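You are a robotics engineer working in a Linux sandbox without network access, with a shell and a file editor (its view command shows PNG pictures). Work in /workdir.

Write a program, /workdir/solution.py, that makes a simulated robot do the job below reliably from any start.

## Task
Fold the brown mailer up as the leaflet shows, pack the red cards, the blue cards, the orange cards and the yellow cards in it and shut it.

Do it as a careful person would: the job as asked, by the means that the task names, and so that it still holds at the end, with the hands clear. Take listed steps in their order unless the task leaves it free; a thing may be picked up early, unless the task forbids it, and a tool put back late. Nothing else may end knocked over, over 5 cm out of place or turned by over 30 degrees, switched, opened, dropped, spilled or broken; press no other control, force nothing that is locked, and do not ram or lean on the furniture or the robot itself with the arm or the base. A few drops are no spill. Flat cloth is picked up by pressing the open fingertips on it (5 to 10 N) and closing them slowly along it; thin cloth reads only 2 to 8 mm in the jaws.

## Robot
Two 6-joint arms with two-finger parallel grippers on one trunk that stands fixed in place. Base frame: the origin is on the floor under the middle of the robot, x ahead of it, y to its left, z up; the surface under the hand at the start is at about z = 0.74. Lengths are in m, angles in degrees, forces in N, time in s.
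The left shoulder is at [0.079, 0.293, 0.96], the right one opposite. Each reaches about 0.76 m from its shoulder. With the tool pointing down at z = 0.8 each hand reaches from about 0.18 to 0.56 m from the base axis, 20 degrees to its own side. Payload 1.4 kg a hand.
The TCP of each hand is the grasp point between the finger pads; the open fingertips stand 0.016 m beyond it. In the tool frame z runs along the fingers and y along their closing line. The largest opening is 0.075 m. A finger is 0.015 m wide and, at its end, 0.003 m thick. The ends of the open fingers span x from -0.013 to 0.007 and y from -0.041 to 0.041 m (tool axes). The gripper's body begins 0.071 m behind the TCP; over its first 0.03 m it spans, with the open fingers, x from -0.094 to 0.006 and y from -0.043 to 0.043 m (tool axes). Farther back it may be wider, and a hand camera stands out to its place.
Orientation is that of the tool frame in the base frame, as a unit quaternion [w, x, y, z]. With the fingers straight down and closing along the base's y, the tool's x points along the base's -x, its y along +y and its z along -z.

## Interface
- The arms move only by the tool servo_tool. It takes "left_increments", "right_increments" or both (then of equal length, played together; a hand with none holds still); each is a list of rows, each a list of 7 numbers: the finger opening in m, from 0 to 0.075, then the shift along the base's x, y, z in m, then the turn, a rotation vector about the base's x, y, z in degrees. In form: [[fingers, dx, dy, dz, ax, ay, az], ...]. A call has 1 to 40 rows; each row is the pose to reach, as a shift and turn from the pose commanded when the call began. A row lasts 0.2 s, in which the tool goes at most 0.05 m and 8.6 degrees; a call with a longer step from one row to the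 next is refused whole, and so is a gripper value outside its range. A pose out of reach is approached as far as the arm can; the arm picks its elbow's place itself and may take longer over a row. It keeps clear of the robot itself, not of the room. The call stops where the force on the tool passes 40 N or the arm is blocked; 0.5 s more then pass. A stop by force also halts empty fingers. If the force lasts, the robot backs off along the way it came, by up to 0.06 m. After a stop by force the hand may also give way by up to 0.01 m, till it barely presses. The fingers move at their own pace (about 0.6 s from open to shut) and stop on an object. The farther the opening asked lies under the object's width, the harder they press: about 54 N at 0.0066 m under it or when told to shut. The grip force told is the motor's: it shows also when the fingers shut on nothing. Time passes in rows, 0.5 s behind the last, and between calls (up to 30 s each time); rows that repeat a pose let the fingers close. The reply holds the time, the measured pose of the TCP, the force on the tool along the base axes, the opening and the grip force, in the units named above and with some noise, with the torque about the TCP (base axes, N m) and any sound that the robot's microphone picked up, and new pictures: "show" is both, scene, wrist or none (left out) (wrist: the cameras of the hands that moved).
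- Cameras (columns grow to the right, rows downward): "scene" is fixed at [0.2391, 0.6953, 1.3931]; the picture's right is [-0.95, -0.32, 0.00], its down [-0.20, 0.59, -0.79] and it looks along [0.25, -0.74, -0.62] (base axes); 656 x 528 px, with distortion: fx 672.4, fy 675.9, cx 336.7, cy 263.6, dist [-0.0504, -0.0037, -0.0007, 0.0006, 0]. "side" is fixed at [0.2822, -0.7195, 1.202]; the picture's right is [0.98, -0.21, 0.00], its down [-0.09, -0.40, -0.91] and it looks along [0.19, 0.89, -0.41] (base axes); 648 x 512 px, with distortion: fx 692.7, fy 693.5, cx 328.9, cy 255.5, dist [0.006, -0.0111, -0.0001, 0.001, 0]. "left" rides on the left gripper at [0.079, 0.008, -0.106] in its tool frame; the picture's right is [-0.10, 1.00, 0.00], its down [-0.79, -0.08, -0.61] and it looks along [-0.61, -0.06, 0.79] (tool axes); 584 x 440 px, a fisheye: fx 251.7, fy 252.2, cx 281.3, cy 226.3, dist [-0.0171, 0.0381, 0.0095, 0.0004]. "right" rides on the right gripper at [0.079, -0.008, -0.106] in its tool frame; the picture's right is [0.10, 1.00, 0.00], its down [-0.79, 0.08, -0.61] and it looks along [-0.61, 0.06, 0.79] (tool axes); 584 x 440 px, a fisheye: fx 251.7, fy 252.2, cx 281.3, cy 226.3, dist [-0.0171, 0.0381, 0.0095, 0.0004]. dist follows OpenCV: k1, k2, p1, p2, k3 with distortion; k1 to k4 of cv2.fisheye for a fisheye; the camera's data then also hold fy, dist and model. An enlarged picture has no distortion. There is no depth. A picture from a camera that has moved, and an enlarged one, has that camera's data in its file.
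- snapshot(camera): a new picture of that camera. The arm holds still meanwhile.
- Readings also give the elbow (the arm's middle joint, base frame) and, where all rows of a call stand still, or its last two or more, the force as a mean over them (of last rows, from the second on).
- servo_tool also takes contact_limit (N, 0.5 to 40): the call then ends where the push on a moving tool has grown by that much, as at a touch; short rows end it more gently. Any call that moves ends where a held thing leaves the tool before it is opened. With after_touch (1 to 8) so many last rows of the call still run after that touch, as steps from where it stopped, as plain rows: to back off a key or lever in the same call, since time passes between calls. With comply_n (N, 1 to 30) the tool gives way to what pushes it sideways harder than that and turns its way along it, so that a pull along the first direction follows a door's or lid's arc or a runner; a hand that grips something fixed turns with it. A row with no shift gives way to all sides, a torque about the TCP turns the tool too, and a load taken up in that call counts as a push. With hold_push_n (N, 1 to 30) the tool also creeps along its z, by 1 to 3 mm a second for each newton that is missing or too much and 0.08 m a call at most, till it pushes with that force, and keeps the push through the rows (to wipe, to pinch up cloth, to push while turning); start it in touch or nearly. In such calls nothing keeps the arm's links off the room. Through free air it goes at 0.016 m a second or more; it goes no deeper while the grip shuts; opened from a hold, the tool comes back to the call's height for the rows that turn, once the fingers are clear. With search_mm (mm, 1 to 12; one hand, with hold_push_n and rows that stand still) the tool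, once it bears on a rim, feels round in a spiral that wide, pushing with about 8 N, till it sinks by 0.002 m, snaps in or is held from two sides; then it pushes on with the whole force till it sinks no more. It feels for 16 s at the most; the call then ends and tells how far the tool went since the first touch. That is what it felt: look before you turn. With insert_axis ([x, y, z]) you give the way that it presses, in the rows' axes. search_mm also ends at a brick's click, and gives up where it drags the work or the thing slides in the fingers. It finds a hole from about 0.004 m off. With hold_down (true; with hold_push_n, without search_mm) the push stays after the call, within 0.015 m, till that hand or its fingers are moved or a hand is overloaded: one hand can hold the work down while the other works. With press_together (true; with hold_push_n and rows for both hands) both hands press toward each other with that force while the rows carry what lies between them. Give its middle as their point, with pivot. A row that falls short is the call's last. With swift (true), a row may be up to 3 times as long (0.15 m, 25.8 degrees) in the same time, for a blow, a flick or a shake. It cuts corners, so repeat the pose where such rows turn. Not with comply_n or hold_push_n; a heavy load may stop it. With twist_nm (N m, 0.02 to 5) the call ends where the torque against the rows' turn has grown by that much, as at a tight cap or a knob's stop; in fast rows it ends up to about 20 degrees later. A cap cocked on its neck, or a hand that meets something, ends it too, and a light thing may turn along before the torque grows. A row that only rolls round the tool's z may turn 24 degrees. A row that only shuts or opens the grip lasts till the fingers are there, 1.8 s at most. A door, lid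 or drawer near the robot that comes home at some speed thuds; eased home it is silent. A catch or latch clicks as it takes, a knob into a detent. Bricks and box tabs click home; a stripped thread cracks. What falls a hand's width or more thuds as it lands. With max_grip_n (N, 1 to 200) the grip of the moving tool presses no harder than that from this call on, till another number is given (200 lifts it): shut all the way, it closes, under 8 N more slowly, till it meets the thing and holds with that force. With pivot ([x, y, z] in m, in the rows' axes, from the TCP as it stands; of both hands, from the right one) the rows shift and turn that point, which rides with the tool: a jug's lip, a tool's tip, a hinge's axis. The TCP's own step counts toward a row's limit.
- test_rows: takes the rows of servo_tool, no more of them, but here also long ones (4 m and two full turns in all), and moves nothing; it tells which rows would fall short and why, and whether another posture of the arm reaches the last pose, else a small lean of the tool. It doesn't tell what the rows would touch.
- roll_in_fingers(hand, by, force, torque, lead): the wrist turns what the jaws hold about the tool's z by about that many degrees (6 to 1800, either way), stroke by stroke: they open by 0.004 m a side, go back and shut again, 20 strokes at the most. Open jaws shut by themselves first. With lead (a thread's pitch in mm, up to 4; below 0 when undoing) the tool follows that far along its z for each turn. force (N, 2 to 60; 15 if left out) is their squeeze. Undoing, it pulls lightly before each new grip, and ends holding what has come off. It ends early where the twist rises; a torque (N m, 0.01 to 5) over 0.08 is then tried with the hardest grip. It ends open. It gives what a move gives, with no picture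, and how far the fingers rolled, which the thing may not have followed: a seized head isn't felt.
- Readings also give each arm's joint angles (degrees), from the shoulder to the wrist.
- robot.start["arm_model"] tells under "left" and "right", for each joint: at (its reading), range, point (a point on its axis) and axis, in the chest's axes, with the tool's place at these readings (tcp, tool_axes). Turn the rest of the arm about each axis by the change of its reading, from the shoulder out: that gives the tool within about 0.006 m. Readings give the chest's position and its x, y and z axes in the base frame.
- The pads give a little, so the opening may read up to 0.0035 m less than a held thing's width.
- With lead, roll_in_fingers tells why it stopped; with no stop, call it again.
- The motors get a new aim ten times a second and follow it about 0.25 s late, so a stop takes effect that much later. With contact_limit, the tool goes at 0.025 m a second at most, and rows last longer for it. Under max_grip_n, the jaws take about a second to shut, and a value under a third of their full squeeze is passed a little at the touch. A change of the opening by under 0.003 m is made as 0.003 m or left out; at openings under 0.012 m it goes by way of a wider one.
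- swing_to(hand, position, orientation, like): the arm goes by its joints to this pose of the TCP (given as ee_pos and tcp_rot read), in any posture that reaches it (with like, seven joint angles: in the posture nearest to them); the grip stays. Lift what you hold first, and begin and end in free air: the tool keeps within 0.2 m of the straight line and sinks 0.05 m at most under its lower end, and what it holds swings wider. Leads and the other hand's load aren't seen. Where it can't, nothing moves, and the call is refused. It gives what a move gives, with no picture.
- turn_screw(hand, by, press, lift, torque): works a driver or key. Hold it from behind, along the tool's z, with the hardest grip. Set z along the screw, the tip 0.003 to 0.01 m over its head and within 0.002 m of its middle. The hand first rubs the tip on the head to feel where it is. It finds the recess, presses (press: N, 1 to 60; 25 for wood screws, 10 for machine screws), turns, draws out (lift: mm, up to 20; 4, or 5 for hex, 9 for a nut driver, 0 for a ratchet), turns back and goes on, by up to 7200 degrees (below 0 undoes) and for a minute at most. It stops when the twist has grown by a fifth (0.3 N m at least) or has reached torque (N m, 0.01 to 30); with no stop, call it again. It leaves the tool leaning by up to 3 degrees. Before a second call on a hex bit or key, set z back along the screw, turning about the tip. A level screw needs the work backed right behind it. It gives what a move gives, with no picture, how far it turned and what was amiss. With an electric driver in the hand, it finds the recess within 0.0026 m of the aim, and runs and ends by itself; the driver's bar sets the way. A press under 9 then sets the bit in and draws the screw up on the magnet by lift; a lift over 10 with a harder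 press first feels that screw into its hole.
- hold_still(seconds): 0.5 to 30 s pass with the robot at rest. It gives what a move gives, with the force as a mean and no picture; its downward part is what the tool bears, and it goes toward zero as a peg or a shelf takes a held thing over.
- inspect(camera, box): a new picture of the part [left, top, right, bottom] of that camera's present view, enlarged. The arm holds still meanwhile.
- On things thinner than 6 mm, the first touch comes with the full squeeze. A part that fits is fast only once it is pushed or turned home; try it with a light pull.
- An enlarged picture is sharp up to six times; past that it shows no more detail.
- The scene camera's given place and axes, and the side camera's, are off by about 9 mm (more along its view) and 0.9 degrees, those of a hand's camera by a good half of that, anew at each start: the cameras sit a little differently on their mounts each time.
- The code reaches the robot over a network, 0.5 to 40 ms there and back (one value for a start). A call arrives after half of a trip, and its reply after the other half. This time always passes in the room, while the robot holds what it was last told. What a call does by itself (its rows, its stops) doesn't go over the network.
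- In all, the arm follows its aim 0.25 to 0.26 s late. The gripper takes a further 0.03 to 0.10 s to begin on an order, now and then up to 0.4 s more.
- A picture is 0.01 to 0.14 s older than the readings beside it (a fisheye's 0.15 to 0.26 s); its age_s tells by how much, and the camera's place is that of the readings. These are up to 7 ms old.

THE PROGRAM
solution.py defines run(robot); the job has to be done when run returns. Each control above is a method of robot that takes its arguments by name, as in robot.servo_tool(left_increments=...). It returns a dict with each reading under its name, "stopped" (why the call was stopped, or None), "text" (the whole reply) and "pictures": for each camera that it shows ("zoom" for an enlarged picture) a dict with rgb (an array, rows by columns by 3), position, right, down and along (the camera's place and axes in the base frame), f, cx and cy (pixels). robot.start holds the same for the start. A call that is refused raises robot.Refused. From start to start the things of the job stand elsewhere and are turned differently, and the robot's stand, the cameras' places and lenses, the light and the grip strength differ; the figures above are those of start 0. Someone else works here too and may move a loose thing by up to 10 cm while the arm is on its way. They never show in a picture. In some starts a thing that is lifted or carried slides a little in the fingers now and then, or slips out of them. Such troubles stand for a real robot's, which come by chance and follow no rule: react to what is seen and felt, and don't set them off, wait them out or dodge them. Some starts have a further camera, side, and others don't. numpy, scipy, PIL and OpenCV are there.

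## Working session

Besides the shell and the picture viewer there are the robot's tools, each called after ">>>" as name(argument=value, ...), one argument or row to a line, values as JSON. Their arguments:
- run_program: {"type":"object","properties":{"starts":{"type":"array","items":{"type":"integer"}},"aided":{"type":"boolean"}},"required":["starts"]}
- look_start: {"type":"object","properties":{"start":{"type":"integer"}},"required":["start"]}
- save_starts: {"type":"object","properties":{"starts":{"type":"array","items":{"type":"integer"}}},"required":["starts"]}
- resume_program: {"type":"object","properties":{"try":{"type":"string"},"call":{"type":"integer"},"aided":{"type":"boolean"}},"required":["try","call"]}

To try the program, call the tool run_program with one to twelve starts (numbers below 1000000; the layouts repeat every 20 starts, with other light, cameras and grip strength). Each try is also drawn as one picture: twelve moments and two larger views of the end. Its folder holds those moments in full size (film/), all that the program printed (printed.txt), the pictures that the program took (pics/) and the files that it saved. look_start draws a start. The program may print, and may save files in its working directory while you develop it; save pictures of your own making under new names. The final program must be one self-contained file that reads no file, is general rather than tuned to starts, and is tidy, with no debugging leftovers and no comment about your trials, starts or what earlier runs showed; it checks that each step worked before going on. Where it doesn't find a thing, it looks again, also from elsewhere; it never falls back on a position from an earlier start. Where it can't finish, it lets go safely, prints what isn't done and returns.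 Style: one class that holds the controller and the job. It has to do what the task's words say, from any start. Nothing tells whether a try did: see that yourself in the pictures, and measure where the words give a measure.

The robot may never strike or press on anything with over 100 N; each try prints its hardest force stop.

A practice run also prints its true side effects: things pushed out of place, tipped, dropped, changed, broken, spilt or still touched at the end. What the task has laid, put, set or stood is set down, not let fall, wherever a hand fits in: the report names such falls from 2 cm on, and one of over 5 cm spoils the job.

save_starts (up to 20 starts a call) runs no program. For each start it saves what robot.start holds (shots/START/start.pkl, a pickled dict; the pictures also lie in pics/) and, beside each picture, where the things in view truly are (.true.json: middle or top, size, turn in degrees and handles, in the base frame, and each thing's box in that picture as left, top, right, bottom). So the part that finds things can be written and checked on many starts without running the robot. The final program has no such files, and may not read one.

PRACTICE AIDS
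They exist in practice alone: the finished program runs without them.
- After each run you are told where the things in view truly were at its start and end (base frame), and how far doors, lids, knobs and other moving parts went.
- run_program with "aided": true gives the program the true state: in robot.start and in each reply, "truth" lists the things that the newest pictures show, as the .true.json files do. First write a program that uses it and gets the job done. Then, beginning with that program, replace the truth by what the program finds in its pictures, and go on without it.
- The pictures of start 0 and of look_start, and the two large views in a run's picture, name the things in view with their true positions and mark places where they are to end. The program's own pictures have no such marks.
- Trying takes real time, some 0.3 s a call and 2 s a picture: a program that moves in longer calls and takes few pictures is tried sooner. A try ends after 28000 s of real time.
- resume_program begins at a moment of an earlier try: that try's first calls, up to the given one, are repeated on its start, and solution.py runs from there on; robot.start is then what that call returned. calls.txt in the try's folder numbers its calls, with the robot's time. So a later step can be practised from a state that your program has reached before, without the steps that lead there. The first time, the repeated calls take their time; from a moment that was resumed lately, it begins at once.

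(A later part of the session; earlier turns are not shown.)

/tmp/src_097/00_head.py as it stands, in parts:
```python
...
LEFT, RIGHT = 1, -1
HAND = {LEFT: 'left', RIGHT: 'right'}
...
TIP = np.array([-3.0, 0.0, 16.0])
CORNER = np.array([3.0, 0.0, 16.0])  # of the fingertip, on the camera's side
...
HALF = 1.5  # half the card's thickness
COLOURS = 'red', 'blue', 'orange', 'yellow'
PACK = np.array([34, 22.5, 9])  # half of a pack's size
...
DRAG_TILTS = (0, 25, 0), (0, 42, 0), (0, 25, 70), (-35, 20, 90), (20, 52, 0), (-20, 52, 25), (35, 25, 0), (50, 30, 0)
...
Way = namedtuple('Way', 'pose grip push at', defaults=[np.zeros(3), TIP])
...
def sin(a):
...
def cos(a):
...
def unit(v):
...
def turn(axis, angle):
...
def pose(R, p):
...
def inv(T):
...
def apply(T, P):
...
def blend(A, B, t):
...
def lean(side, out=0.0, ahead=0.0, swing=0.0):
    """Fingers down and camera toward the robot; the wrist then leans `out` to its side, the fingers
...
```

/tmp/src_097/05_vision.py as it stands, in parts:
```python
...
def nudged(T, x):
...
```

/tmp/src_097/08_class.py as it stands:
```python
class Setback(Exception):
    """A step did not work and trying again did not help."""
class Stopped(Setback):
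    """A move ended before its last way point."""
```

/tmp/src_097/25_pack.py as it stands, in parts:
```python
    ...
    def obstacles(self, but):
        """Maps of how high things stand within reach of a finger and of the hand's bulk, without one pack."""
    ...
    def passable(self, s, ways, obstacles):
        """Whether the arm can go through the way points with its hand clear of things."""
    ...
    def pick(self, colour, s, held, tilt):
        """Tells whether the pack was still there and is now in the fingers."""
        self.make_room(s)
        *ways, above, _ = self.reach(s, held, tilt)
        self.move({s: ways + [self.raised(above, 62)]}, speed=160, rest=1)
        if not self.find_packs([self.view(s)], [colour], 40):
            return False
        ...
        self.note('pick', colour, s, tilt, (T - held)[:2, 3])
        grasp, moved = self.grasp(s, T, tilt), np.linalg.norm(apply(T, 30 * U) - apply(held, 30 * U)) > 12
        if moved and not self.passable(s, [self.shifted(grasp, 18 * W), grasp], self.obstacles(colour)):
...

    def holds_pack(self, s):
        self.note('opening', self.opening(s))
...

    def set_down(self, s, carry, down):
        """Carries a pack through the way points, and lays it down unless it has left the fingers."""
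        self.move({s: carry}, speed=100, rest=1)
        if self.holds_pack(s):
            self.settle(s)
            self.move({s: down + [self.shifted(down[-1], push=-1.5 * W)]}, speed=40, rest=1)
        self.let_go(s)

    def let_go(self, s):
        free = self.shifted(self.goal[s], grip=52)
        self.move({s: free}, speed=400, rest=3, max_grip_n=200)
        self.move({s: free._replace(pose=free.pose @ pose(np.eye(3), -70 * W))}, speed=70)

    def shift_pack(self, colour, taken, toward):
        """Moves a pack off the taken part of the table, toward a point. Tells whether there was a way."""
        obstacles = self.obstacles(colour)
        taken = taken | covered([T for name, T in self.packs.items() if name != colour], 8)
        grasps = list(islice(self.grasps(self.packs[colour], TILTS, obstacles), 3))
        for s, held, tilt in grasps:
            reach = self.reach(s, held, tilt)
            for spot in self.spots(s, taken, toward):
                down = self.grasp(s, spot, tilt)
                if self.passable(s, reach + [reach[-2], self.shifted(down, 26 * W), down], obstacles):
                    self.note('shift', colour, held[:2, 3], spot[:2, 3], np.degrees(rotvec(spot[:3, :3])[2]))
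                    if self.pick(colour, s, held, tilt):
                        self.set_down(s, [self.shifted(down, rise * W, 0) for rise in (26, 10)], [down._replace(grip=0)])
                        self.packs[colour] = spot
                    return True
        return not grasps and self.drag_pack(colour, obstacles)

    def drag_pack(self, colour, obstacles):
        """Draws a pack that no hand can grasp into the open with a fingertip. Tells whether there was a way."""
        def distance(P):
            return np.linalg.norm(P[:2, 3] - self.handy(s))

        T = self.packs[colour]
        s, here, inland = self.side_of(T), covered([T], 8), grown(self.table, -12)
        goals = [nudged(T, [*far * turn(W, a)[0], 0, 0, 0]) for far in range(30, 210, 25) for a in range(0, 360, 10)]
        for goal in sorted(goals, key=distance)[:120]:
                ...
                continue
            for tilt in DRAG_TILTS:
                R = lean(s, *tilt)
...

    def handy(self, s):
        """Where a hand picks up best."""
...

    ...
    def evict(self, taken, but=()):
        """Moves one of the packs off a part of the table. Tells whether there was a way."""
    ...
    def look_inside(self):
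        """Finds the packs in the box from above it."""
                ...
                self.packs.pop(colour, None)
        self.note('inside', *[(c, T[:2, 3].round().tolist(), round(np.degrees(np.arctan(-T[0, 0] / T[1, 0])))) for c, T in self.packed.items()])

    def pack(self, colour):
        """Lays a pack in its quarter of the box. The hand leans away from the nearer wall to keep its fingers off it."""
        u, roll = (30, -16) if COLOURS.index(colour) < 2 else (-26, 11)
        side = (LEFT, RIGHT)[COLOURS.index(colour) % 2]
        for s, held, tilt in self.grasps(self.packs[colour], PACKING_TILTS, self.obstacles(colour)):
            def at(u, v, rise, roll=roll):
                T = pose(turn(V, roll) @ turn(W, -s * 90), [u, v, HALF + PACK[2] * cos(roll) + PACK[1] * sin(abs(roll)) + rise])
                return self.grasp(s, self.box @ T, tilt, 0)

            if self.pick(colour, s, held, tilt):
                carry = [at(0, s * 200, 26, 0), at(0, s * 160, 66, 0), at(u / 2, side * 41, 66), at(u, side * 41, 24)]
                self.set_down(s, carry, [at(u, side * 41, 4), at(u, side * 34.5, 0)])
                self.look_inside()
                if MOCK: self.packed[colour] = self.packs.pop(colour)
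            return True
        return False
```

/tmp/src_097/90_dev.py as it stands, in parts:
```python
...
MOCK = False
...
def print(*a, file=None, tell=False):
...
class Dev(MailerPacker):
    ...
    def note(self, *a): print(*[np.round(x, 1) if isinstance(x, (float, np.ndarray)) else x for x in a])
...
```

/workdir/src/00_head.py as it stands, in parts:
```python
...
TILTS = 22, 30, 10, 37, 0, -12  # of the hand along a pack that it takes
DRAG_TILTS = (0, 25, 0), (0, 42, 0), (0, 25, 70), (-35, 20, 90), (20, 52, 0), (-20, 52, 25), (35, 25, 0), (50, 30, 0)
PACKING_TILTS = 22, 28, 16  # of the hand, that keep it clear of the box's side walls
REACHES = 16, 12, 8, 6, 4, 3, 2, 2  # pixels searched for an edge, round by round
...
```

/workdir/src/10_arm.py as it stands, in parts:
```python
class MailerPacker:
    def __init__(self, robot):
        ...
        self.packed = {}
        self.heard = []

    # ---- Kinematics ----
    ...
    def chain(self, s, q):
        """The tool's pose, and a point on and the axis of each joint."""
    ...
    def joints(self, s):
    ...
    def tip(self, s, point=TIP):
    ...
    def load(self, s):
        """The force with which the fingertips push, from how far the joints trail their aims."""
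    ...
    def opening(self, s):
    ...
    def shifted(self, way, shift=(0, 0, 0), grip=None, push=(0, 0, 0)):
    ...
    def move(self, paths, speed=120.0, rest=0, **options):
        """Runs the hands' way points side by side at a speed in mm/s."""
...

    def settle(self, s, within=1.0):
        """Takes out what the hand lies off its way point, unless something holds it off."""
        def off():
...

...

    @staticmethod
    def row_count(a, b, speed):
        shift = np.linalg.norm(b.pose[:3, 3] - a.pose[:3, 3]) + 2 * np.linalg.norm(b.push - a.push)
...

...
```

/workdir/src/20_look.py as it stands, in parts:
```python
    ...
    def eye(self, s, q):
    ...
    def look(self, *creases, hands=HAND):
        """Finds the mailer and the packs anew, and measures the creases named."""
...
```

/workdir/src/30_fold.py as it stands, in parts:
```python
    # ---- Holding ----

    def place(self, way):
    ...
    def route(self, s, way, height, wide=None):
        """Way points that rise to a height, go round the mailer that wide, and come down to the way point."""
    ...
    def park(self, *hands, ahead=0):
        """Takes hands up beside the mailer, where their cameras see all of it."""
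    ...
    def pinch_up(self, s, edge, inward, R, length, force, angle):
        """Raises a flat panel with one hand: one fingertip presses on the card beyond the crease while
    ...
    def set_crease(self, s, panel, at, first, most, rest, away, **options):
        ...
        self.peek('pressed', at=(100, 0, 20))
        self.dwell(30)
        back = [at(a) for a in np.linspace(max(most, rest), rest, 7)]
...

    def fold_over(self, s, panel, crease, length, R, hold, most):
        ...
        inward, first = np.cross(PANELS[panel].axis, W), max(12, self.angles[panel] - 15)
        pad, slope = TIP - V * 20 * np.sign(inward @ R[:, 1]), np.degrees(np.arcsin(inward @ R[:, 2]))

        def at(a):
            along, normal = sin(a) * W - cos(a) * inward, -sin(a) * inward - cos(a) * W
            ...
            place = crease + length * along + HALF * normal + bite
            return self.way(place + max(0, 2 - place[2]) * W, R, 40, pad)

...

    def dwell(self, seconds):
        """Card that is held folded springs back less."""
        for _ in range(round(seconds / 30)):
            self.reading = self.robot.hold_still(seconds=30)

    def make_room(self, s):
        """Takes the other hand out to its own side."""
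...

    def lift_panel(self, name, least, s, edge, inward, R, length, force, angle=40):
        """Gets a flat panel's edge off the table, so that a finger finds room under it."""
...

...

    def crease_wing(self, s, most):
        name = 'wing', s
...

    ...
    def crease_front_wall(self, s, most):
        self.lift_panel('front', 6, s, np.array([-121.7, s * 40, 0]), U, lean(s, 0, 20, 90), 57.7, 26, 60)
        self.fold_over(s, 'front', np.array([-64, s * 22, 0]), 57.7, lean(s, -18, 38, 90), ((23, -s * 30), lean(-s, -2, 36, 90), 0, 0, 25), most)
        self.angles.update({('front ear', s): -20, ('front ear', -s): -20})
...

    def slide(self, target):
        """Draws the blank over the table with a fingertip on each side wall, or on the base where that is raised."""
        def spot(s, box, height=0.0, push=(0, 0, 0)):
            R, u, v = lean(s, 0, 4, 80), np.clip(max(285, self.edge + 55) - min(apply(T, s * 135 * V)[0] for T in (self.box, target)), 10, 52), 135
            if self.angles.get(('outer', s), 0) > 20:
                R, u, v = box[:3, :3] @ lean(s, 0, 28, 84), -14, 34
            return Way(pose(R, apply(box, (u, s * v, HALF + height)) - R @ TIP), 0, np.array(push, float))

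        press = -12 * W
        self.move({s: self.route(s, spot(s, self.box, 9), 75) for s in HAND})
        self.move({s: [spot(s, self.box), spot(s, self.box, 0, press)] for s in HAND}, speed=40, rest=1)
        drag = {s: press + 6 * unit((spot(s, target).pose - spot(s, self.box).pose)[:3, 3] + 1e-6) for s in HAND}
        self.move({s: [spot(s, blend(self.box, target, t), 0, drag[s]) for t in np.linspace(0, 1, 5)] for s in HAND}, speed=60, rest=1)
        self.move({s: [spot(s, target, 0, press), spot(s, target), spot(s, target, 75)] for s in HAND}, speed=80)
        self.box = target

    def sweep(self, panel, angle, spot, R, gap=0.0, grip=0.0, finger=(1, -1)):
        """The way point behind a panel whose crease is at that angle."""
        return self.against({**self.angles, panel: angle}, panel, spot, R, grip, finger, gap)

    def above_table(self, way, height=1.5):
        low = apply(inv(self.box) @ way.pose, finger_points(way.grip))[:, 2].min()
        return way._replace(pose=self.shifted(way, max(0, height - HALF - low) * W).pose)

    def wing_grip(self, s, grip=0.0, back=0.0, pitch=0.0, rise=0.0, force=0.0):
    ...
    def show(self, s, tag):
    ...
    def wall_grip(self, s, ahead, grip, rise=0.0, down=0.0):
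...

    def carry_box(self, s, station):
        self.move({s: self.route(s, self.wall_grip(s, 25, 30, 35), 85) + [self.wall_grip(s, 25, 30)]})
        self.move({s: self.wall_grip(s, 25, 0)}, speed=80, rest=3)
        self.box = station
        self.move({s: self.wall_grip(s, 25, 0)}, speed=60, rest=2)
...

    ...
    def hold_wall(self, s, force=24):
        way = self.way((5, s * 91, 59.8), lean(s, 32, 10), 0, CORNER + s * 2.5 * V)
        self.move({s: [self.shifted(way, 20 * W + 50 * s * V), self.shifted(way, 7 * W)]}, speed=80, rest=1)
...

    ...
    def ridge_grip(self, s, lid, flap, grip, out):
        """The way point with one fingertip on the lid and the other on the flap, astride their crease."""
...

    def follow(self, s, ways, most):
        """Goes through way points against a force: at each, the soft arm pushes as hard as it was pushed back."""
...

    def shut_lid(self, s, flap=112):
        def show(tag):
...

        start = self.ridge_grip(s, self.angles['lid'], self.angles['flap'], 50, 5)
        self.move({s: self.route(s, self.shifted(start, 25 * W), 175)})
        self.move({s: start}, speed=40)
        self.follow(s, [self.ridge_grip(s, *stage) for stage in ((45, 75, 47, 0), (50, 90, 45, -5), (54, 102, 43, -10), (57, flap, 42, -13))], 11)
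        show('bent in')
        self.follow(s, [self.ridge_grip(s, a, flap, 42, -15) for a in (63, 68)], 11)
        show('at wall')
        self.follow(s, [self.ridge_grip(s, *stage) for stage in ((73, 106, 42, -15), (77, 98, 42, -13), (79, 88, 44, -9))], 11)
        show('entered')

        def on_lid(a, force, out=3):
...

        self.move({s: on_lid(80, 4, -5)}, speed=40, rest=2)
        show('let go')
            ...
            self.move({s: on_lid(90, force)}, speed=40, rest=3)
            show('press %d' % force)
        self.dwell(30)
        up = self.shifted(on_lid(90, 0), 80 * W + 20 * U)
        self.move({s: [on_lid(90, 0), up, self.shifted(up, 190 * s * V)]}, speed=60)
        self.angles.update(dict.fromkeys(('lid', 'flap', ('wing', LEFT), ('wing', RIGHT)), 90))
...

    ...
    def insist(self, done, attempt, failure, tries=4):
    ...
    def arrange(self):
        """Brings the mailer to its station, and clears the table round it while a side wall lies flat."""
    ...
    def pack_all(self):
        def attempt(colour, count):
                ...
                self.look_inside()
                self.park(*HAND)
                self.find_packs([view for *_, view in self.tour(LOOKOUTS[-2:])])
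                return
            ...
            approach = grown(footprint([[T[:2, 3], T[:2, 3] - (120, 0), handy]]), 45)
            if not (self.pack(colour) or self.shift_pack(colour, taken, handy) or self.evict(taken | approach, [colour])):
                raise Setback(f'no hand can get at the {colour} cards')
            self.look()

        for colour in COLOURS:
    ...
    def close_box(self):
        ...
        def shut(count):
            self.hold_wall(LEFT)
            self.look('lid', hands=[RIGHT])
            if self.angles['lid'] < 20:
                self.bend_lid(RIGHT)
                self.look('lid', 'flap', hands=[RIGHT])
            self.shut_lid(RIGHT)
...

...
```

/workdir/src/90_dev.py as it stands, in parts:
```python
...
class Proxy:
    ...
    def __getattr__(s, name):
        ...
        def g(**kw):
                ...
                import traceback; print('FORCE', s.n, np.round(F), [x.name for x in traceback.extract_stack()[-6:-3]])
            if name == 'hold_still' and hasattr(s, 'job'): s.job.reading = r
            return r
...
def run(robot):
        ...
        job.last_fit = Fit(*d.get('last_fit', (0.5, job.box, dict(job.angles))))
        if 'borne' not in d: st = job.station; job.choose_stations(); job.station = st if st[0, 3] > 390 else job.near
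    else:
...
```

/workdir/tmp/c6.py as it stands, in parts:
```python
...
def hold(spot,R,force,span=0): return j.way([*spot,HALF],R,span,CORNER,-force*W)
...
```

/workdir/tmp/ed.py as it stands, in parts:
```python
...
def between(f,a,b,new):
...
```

```bash
cd /workdir && python3 - <<'P'
import sys; sys.path.insert(0,'tmp'); from ed import *
# settle
between('A',"    def settle(self, s, within=1.0):","    @staticmethod\n    def row_count",'''    def lag(self, s):
        return self.place(self.goal[s]) - self.tip(s)

    def settle(self, s, within=1.0):
        """Takes out what the hand lies off its way point, unless something holds it off. Gives what is left."""
        for _ in range(4):
            before, asked = self.lag(s), self.aim[s]
            if not within < np.linalg.norm(before) < 20:
                break
            self.drive[s] = self.joints(s), self.drive[s][1]
            self.aim[s] = reached = self.chain(s, sum(self.drive[s]))[0]
            self.move({s: self.goal[s]}, rest=1)
            self.note('settle', np.linalg.norm(before), np.linalg.norm(self.lag(s))) if np.linalg.norm(before) > 2 else 0
            within *= 1.25
            if np.linalg.norm(before) > 4 and abs(self.lag(s) @ before / (before @ before) - 1) < 0.1:
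                self.aim[s] = asked @ inv(reached) @ self.aim[s]
                break
        return np.linalg.norm(self.lag(s))

    def catch_up(self, *hands):
        """Pulls harder for as long as hands that draw something along trail their way points."""
        for _ in range(5):
            lags = {s: self.box[:3, :3] @ self.lag(s) * (1, 1, 0) for s in hands}
            if max(map(np.linalg.norm, lags.values())) < 4:
                break
            self.move({s: self.goal[s]._replace(push=self.goal[s].push + 0.14 * np.clip(lag, -15, 15)) for s, lag in lags.items()}, speed=30, rest=1)

''')
# dwell
sub('P','''    def dwell(self, seconds):
        """Card that is held folded springs back less."""
        for _ in range(round(seconds / 30)):
            self.reading = self.robot.hold_still(seconds=30)
''','''    def dwell(self):
        """Card that is held folded springs back less."""
        self.reading = self.robot.hold_still(seconds=30)
''')
import re
for f in ('src/25_pack.py','src/30_fold.py'):
    s=open(f).read().replace('dwell(30)','dwell()'); open(f,'w').write(s)
# slide
between('F',"    def slide(self, target):","    def sweep(",'''    def slide(self, target):
        """Draws the blank over the table with a fingertip on each side wall, or on the base where that is
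        raised; but not so far that a finger would press beyond the table's edge."""
        def point(s):
            if self.angles.get(('outer', s), 0) > 20:
                return np.array([-14, s * 34, HALF])
            x = apply(self.box, s * 135 * V)[0]
            return np.array([np.clip(max(285 - x, min(self.edge + 50 - target[0, 3], 400 - x)), 10, 52), s * 135, HALF])

        def spot(s, box, height=0.0, push=(0, 0, 0)):
            R = lean(s, 0, 4, 80) if point(s)[0] > 0 else box[:3, :3] @ lean(s, 0, 28, 84)
            return Way(pose(R, apply(box, point(s) + height * W) - R @ TIP), 0, np.array(push, float))

        press, short = -13 * W, max(0, *(self.edge + 45 - apply(target, point(s))[0] for s in HAND))
        target = pose(np.eye(3), short * U) @ target
        self.move({s: self.route(s, spot(s, self.box, 9), 75) for s in HAND})
        self.move({s: [spot(s, self.box), spot(s, self.box, 0, press)] for s in HAND}, speed=40, rest=1)
        drag = {s: press + 6 * unit((spot(s, target).pose - spot(s, self.box).pose)[:3, 3] + 1e-6) for s in HAND}
        self.move({s: [spot(s, blend(self.box, target, t), 0, drag[s]) for t in np.linspace(0, 1, 5)] for s in HAND}, speed=60, rest=1)
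        self.catch_up(*HAND)
        self.move({s: [spot(s, target, 0, press), spot(s, target), spot(s, target, 75)] for s in HAND}, speed=80)
        self.box = target

''')
# front wall
between('F',"    def lift_panel(","    def crease_wing(",'''    def pinch_panel(self, name, s, edge, inward, R, length, force, angle):
        self.arrange()
        self.make_room(s)
        first = max(0, self.angles.get(name, 0))
        held = self.pinch_up(s, edge, inward, R, length, force, min(45, angle - first))
        self.angles[name] = first + (12 if held else 3)
        self.look(name)

    def lift_panel(self, name, least, *pinch):
        """Gets a flat panel's edge off the table, so that a finger finds room under it."""
        self.insist(lambda: self.angles.get(name, 0) > least, lambda _: self.pinch_panel(name, *pinch), 'a panel does not come off the table', 5)

''')
sub('F',"""        self.lift_panel('front', 6, s, np.array([-121.7, s * 40, 0]), U, lean(s, 0, 20, 90), 57.7, 26, 60)
""","""        \"\"\"This long crease gives way with a snap: a second pinch takes it past that, before the soft arm pushes it.\"\"\"
        pinch = s, np.array([-121.7, s * 40, 0]), U, lean(s, 0, 20, 90), 57.7, 26
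        self.lift_panel('front', 6, *pinch, 40)
        if self.angles['front'] < 20:
            self.pinch_panel('front', *pinch, self.angles['front'] + 42)
""")
sub('F',"return self.way(place + max(0, 2 - place[2]) * W, R, 40, pad)","return self.way(place + max(0, lowest - place[2]) * W, R, 40, pad)")
sub('F',"""np.degrees(np.arcsin(inward @ R[:, 2]))
""","""np.degrees(np.arcsin(inward @ R[:, 2]))
        lowest = np.clip(length * sin(self.angles[panel]) - 11, 2, 8)
""")
# packs
between('P',"        grasp, moved = self.grasp(s, T, tilt)","    def holds_pack",'''        obstacles = self.obstacles(colour)
        grasps = [self.grasp(s, T, tilt, grip) for grip in (74, 66, 59)]
        clear = [way for way in grasps if self.passable(s, [self.shifted(way, 18 * W), way], obstacles)]
        if not clear and np.linalg.norm(apply(T, 30 * U) - apply(held, 30 * U)) > 12:
            return False
        grasp = (clear + grasps[-1:])[0]
        self.move({s: [self.goal[s]._replace(grip=grasp.grip), self.shifted(grasp, 18 * W)]}, speed=80, rest=1)
        self.settle(s, 2)
        self.move({s: grasp}, speed=50, rest=1)
        self.settle(s, 2.5)
        self.note('grasp', grasp.grip, self.lag(s))
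        if self.lag(s)[2] > -9:
            self.move({s: grasp._replace(grip=0)}, speed=400, rest=6, max_grip_n=12)
        if self.holds_pack(s):
            self.move({s: self.shifted(self.goal[s], 26 * W)}, speed=60)
            return True
        on_edge, above = 12 < self.opening(s) < 24, self.shifted(grasp, 30 * W)
        self.move({s: [grasp] * 4 + [above]}, speed=100, max_grip_n=200)
        if on_edge:
            self.move({s: above._replace(pose=nudged(above.pose, [0, -s * (grasp.grip / 2 + 16), 0, 0, 0, 0]))}, speed=40, rest=2)
        return False

''')
between('P',"    def set_down(","    def let_go",'''    def set_down(self, s, carry, down):
        """Carries a pack through the way points and lays it down unless it has left the fingers. If something
        is in its way, lays it back where it was; tells whether nothing was."""
        start = self.goal[s]
        self.move({s: carry}, speed=100, rest=1)
        free = self.settle(s) < 12
        if not free:
            self.move({s: carry[::-1] + [start]}, speed=100, rest=1)
            down = [self.shifted(start, -26 * W)]
        if self.holds_pack(s):
            self.move({s: down + [self.shifted(down[-1], push=-1.5 * W)]}, speed=40, rest=1)
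        self.let_go(s)
        return free

''')
sub('P',"""                    if self.pick(colour, s, held, tilt):
                        self.set_down(s, [self.shifted(down, rise * W, 0) for rise in (26, 10)], [down._replace(grip=0)])
""","""                    carry = [self.shifted(down, rise * W, 0) for rise in (26, 10)]
                    if self.pick(colour, s, held, tilt) and self.set_down(s, carry, [down._replace(grip=0)]):
""")
between('P',"            for tilt in DRAG_TILTS:","    def handy",'''            for tilt in sorted(DRAG_TILTS, key=lambda tilt: self.drags.count((colour, tilt)) // 2):
                R = lean(s, *tilt)
                on, there = (Way(pose(R, apply(P, PACK[2] * W) - R @ TIP), 0, np.zeros(3)) for P in (T, goal))
                if self.passable(s, self.route(s, self.shifted(on, 10 * W), 150) + [self.shifted(there, 10 * W)], obstacles):
                    self.note('drag', colour, T[:2, 3], goal[:2, 3], tilt)
                    self.make_room(s)
                    self.drag(s, on, there, 6, 150)
                    self.drags.append((colour, tilt))
                    self.packs[colour] = goal
                    return True
        return False

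    def drag(self, s, on, there, force, height):
        """Comes from a height, presses a fingertip on a pack and draws it along."""
        press = -force * W
        pull = press + 0.4 * force * unit((there.pose - on.pose)[:3, 3])
        self.move({s: self.route(s, self.shifted(on, 12 * W), height)}, speed=140, rest=1)
        self.settle(s, 3)
        self.move({s: [on, on._replace(push=press), on._replace(push=pull), there._replace(push=pull)]}, speed=50, rest=1)
        self.catch_up(s)
        self.move({s: [there._replace(push=press), there, there, self.shifted(there, 30 * W)]}, speed=50)

''')
sub('A',"        self.heard = []\n","        self.drags = []\n        self.heard = []\n")
sub('H',"DRAG_TILTS = (0, 25, 0), (0, 42, 0), (0, 25, 70), (-35, 20, 90), (20, 52, 0), (-20, 52, 25), (35, 25, 0), (50, 30, 0)",
        "DRAG_TILTS = (0, 25, 0), (0, 42, 0), (25, 25, 0), (20, 42, 0), (0, 25, 70), (-35, 20, 90), (-20, 44, 25), (35, 25, 0), (50, 30, 0)")
sub('H',"PACKING_TILTS =","""# Each pack's place in the box, u and side, and how the hand rolls there to lean away from the nearer wall.
QUARTERS = dict(zip(COLOURS, [(30, LEFT, -16), (30, RIGHT, -16), (-26, LEFT, 11), (-26, RIGHT, 11)]))
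PACKING_TILTS =""")
between('P',"    def pack(self, colour):","    # ---- Holding" if '# ---- Holding' in open('src/25_pack.py').read() else '','''    def pack(self, colour):
        """Lays a pack in its quarter of the box. Tells whether a hand could get at it."""
        u, side, roll = QUARTERS[colour]
        for s, held, tilt in self.grasps(self.packs[colour], PACKING_TILTS, self.obstacles(colour)):
            def at(u, v, rise, roll=roll):
                T = pose(turn(V, roll) @ turn(W, -s * 90), [u, v, HALF + PACK[2] * cos(roll) + PACK[1] * sin(abs(roll)) + rise])
                return self.grasp(s, self.box @ T, tilt, 0)

            carry = [at(0, s * 200, 26, 0), at(0, s * 165, 74, 0), at(u / 2, side * 41, 70), at(u, side * 41, 24)]
            if self.pick(colour, s, held, tilt) and self.set_down(s, carry, [at(u, side * 41, 4), at(u, side * 33, 0)]):
                self.look()
                self.look_inside()
                if MOCK: self.packed[colour] = pose(np.eye(3), [u + 11, side * 50, 10.5]); self.packs.pop(colour)
            else:
                self.look()
            return True
        return False

    def tidy(self):
        """Draws packs to their places in the box if they lie in the way of the next, the wings or the flap."""
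        for colour, T in list(self.packed.items()):
            u, s, roll = QUARTERS[colour]
            if abs(T[0, 3] - u - 2) > 9 or abs(s * T[1, 3] - 34) > 10:
                self.note('tidy', colour)
                R = turn(V, roll) @ lean(s, 0, 26, 90)
                on, there = (self.way([*spot, HALF + 2 * PACK[2]], R, 0, CORNER) for spot in (T[:2, 3], (u, s * 35)))
                self.hold_side(-s)
                self.drag(s, on, there, 4, 115)
                self.move({-s: self.wall_grip(-s, 25, 30)}, speed=80, rest=2)
                self.look()
                self.look_inside()
                if MOCK: self.packed[colour] = pose(np.eye(3), [u, s * 35, 10.5])

''')
sub('P',"""        self.note('inside', *[""","""        self.park(*HAND)
        self.note('inside', *[""")
sub('F',"""    def carry_box(self, s, station):
        self.move({s: self.route(s, self.wall_grip(s, 25, 30, 35), 85) + [self.wall_grip(s, 25, 30)]})
        self.move({s: self.wall_grip(s, 25, 0)}, speed=80, rest=3)
""","""    def hold_side(self, s):
        self.move({s: self.route(s, self.wall_grip(s, 25, 30, 35), 85) + [self.wall_grip(s, 25, 30)]})
        self.move({s: self.wall_grip(s, 25, 0)}, speed=80, rest=3)

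    def carry_box(self, s, station):
        self.hold_side(s)
""")
sub('F',"""            if not (self.pack(colour) or self.shift_pack(colour, taken, handy) or self.evict(taken | approach, [colour])):
                raise Setback(f'no hand can get at the {colour} cards')
            self.look()
""","""            if self.pack(colour):
                self.tidy()
            elif self.shift_pack(colour, taken, handy) or self.evict(taken | approach, [colour]):
                self.look()
            else:
                self.packs.pop(colour)
""")
# lid
sub('F',"self.way((5, s * 91, 59.8), lean(s, 32, 10)","self.way((-8, s * 91, 59.8), lean(s, 32, 10)")
between('F',"    def follow(","    def shut_lid",'''    def follow(self, s, ways, hold):
        """Goes through way points against a force: at each, the soft arm pushes as hard as it was pushed
        back, and the hand at the way point `hold` pushes against it."""
        for way in ways:
            for _ in range(4):
                push = self.load(s) * (1, 0, 1)
                pushing = self.shifted(way, push=push * 11 / max(11, np.linalg.norm(push)))
                self.move({s: pushing, -s: hold._replace(push=hold.push - pushing.push * (0.7, 0.7, 0))}, speed=40)
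                if np.linalg.norm(self.lag(s)[::2]) < 4:
                    break

''')
sub('F',"""        start = self.ridge_grip(s, self.angles['lid'], self.angles['flap'], 50, 5)
""","""        hold, start = self.goal[-s], self.ridge_grip(s, self.angles['lid'], max(62, self.angles['flap']), 50, 5)
""")
s=open('src/30_fold.py').read(); s=re.sub(r'(self\.follow\(s, .*), 11\)',r'\1, hold)',s); open('src/30_fold.py','w').write(s)
sub('F',"""        show('bent in')
""","""        show('bent in')
        if self.angles['lid'] < 45 and not (self.load(s)[0] > 1.2 or MOCK):
            raise Stopped('the lid slipped out of the fingers')
""")
sub('F',"self.move({s: on_lid(80, 4, -5)}, speed=40, rest=2)","self.move({s: on_lid(80, 4, -5), -s: hold}, speed=40, rest=2)")
sub('F',"""            show('press %d' % force)
        self.dwell()""","""            show('press %d' % force)
            if self.lag(s)[2] > 14:
                raise Stopped('the finger is not on the lid')
        self.dwell()""")
sub('F',"self.look('lid', 'flap', hands=[RIGHT])","self.look('lid', hands=[RIGHT])")
# dev logging
sub('D',"""            if name == 'hold_still' and hasattr""","""            far = [l for l in r['text'].split('\\n') if l.startswith('stops so far')]
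            if far and far != getattr(s, 'far', None): s.far = far; print('STOPS', s.n, name, far, r['stopped'])
            if name in ('servo_tool', 'hold_still') and not MOCK and hasattr(s, 'job'):
                import traceback
                with open('moves.pkl', 'ab') as h: pickle.dump((s.n, [x.name for x in traceback.extract_stack()[-7:-2]], {k: v for k, v in r.items() if k not in ('pictures', 'truth')}, dict(s.job.aim), dict(s.job.drive), {k: tuple(w) for k, w in s.job.goal.items()}, s.job.box), h)
            if name == 'hold_still' and hasattr""")
sub('D',"if 'borne' not in d:","job.drags = d.get('drags', [])\n        if 'edge' not in d:")
P
tail -5 src/25_pack.py; head -5 src/30_fold.py; ./full.sh mock >/dev/null;  bash tmp/mockall.sh | grep -v "set_crease.* card\|arms ((7, 8\|pick.*AMP\|set_down.*AMP" | cut -c1-420
```

```text
                self.move({-s: self.wall_grip(-s, 25, 30)}, speed=80, rest=2)
                self.look()
                self.look_inside()
                if MOCK: self.packed[colour] = pose(np.eye(3), [u, s * 35, 10.5])

    # ---- Holding ----

    def place(self, way):
        return apply(inv(self.box) @ way.pose, TIP)

| 0: dy so sy sb sr | 1: sb sr | 2: sb dr | 3: sr sb | 4: sy sr do | 5: sb sr | 6: sr sb | 7: so dy sy sr sb | 8: sb sr | 9: sy so sb dr so dr | 10: sy so sr sb | 11: sr dy | 12: dr so dr dy | 13: sb sr sy | 14: db sb dy | 15: sb sr so dy | 16: sy sb sr do | 17: db so <SETBACK 594 j.pack_all() the yellow cards are not in the mailer> | 18: do so sr so dy | 19: sr sb do
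arrange:1595 slide:1241 body right (4,) 1:25
build_side:1438 raise_side:1387 THINGS (('peg', (-19, -41, -74)),) 10:7 15:7
build_sides:1625 build_side:1442 card left  20 layouts, min -1
build_sides:1625 build_side:1442 card right  20 layouts, min -1
crease_ears:1621 crease_ear:1327 card left  6:4 10:4 12:4 17:4 19:4
crease_ears:1621 crease_ear:1327 card right  2:4 3:4 16:4 18:4
crease_ears:1621 crease_ear:1327 ik left ('j3',) 0:4 6:5 7:4 8:4 13:4 19:4
crease_ears:1621 crease_ear:1327 ik right ('j3',) 2:4 3:4 16:4 18:4
crease_front_wall:1221 fold_over:1178 ik right ('j3',) 2:4 3:4 16:4 18:4
crease_lid:1607 crease_flap:1277 table right (10,) 3:5
crease_walls:1612 crease_back_wall:1294 AMP left ('j3',) 2:-12 11:-9
crease_walls:1612 crease_back_wall:1300 body left (0,) 3:27 10:28 16:27
crease_walls:1612 crease_back_wall:1310 card left  20 layouts, min -1
drag:976 settle:591 AMP right ('j3',) 11:-15
drag_pack:965 drag:975 AMP right ('j3',) 0:-10 11:-13
drag_pack:965 drag:977 AMP right ('j3',) 0:-10 11:-14
hold_down:1073 press:1080 body right (4,) 10:28
hold_wall:1484 settle:591 card left  2:2 3:1 9:4 16:1 18:0
look:1760 park:1095 card right  2:4 8:4 18:4
pinch_panel:1198 pinch_up:1114 body right (9,) 9 layouts, min 20
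raise_side:1388 settle:591 THINGS (('peg', (-19, -41, -74)),) 10:9 15:9
raise_side:1388 settle:591 THINGS (('peg', 5),) 10:14 15:14
raise_side:1388 settle:591 card right  10:4 11:4 12:4 15:4 17:4
swing_up:1652 raise_lid:1473 card left  19 layouts, min -1
swing_up:1652 raise_lid:1473 card right  8 layouts, min 1
swing_up:1652 raise_lid:1474 ik left ('j3',) 10:5 11:5 12:4 15:5
swing_up:1652 raise_lid:1478 ik left ('j3',) 10 layouts, min 1
tidy:1048 drag:975 arms ((17, 8),) 2:22 3:20 16:19 18:20
tidy:1048 drag:975 arms ((8, 17),) 9 layouts, min 17
```

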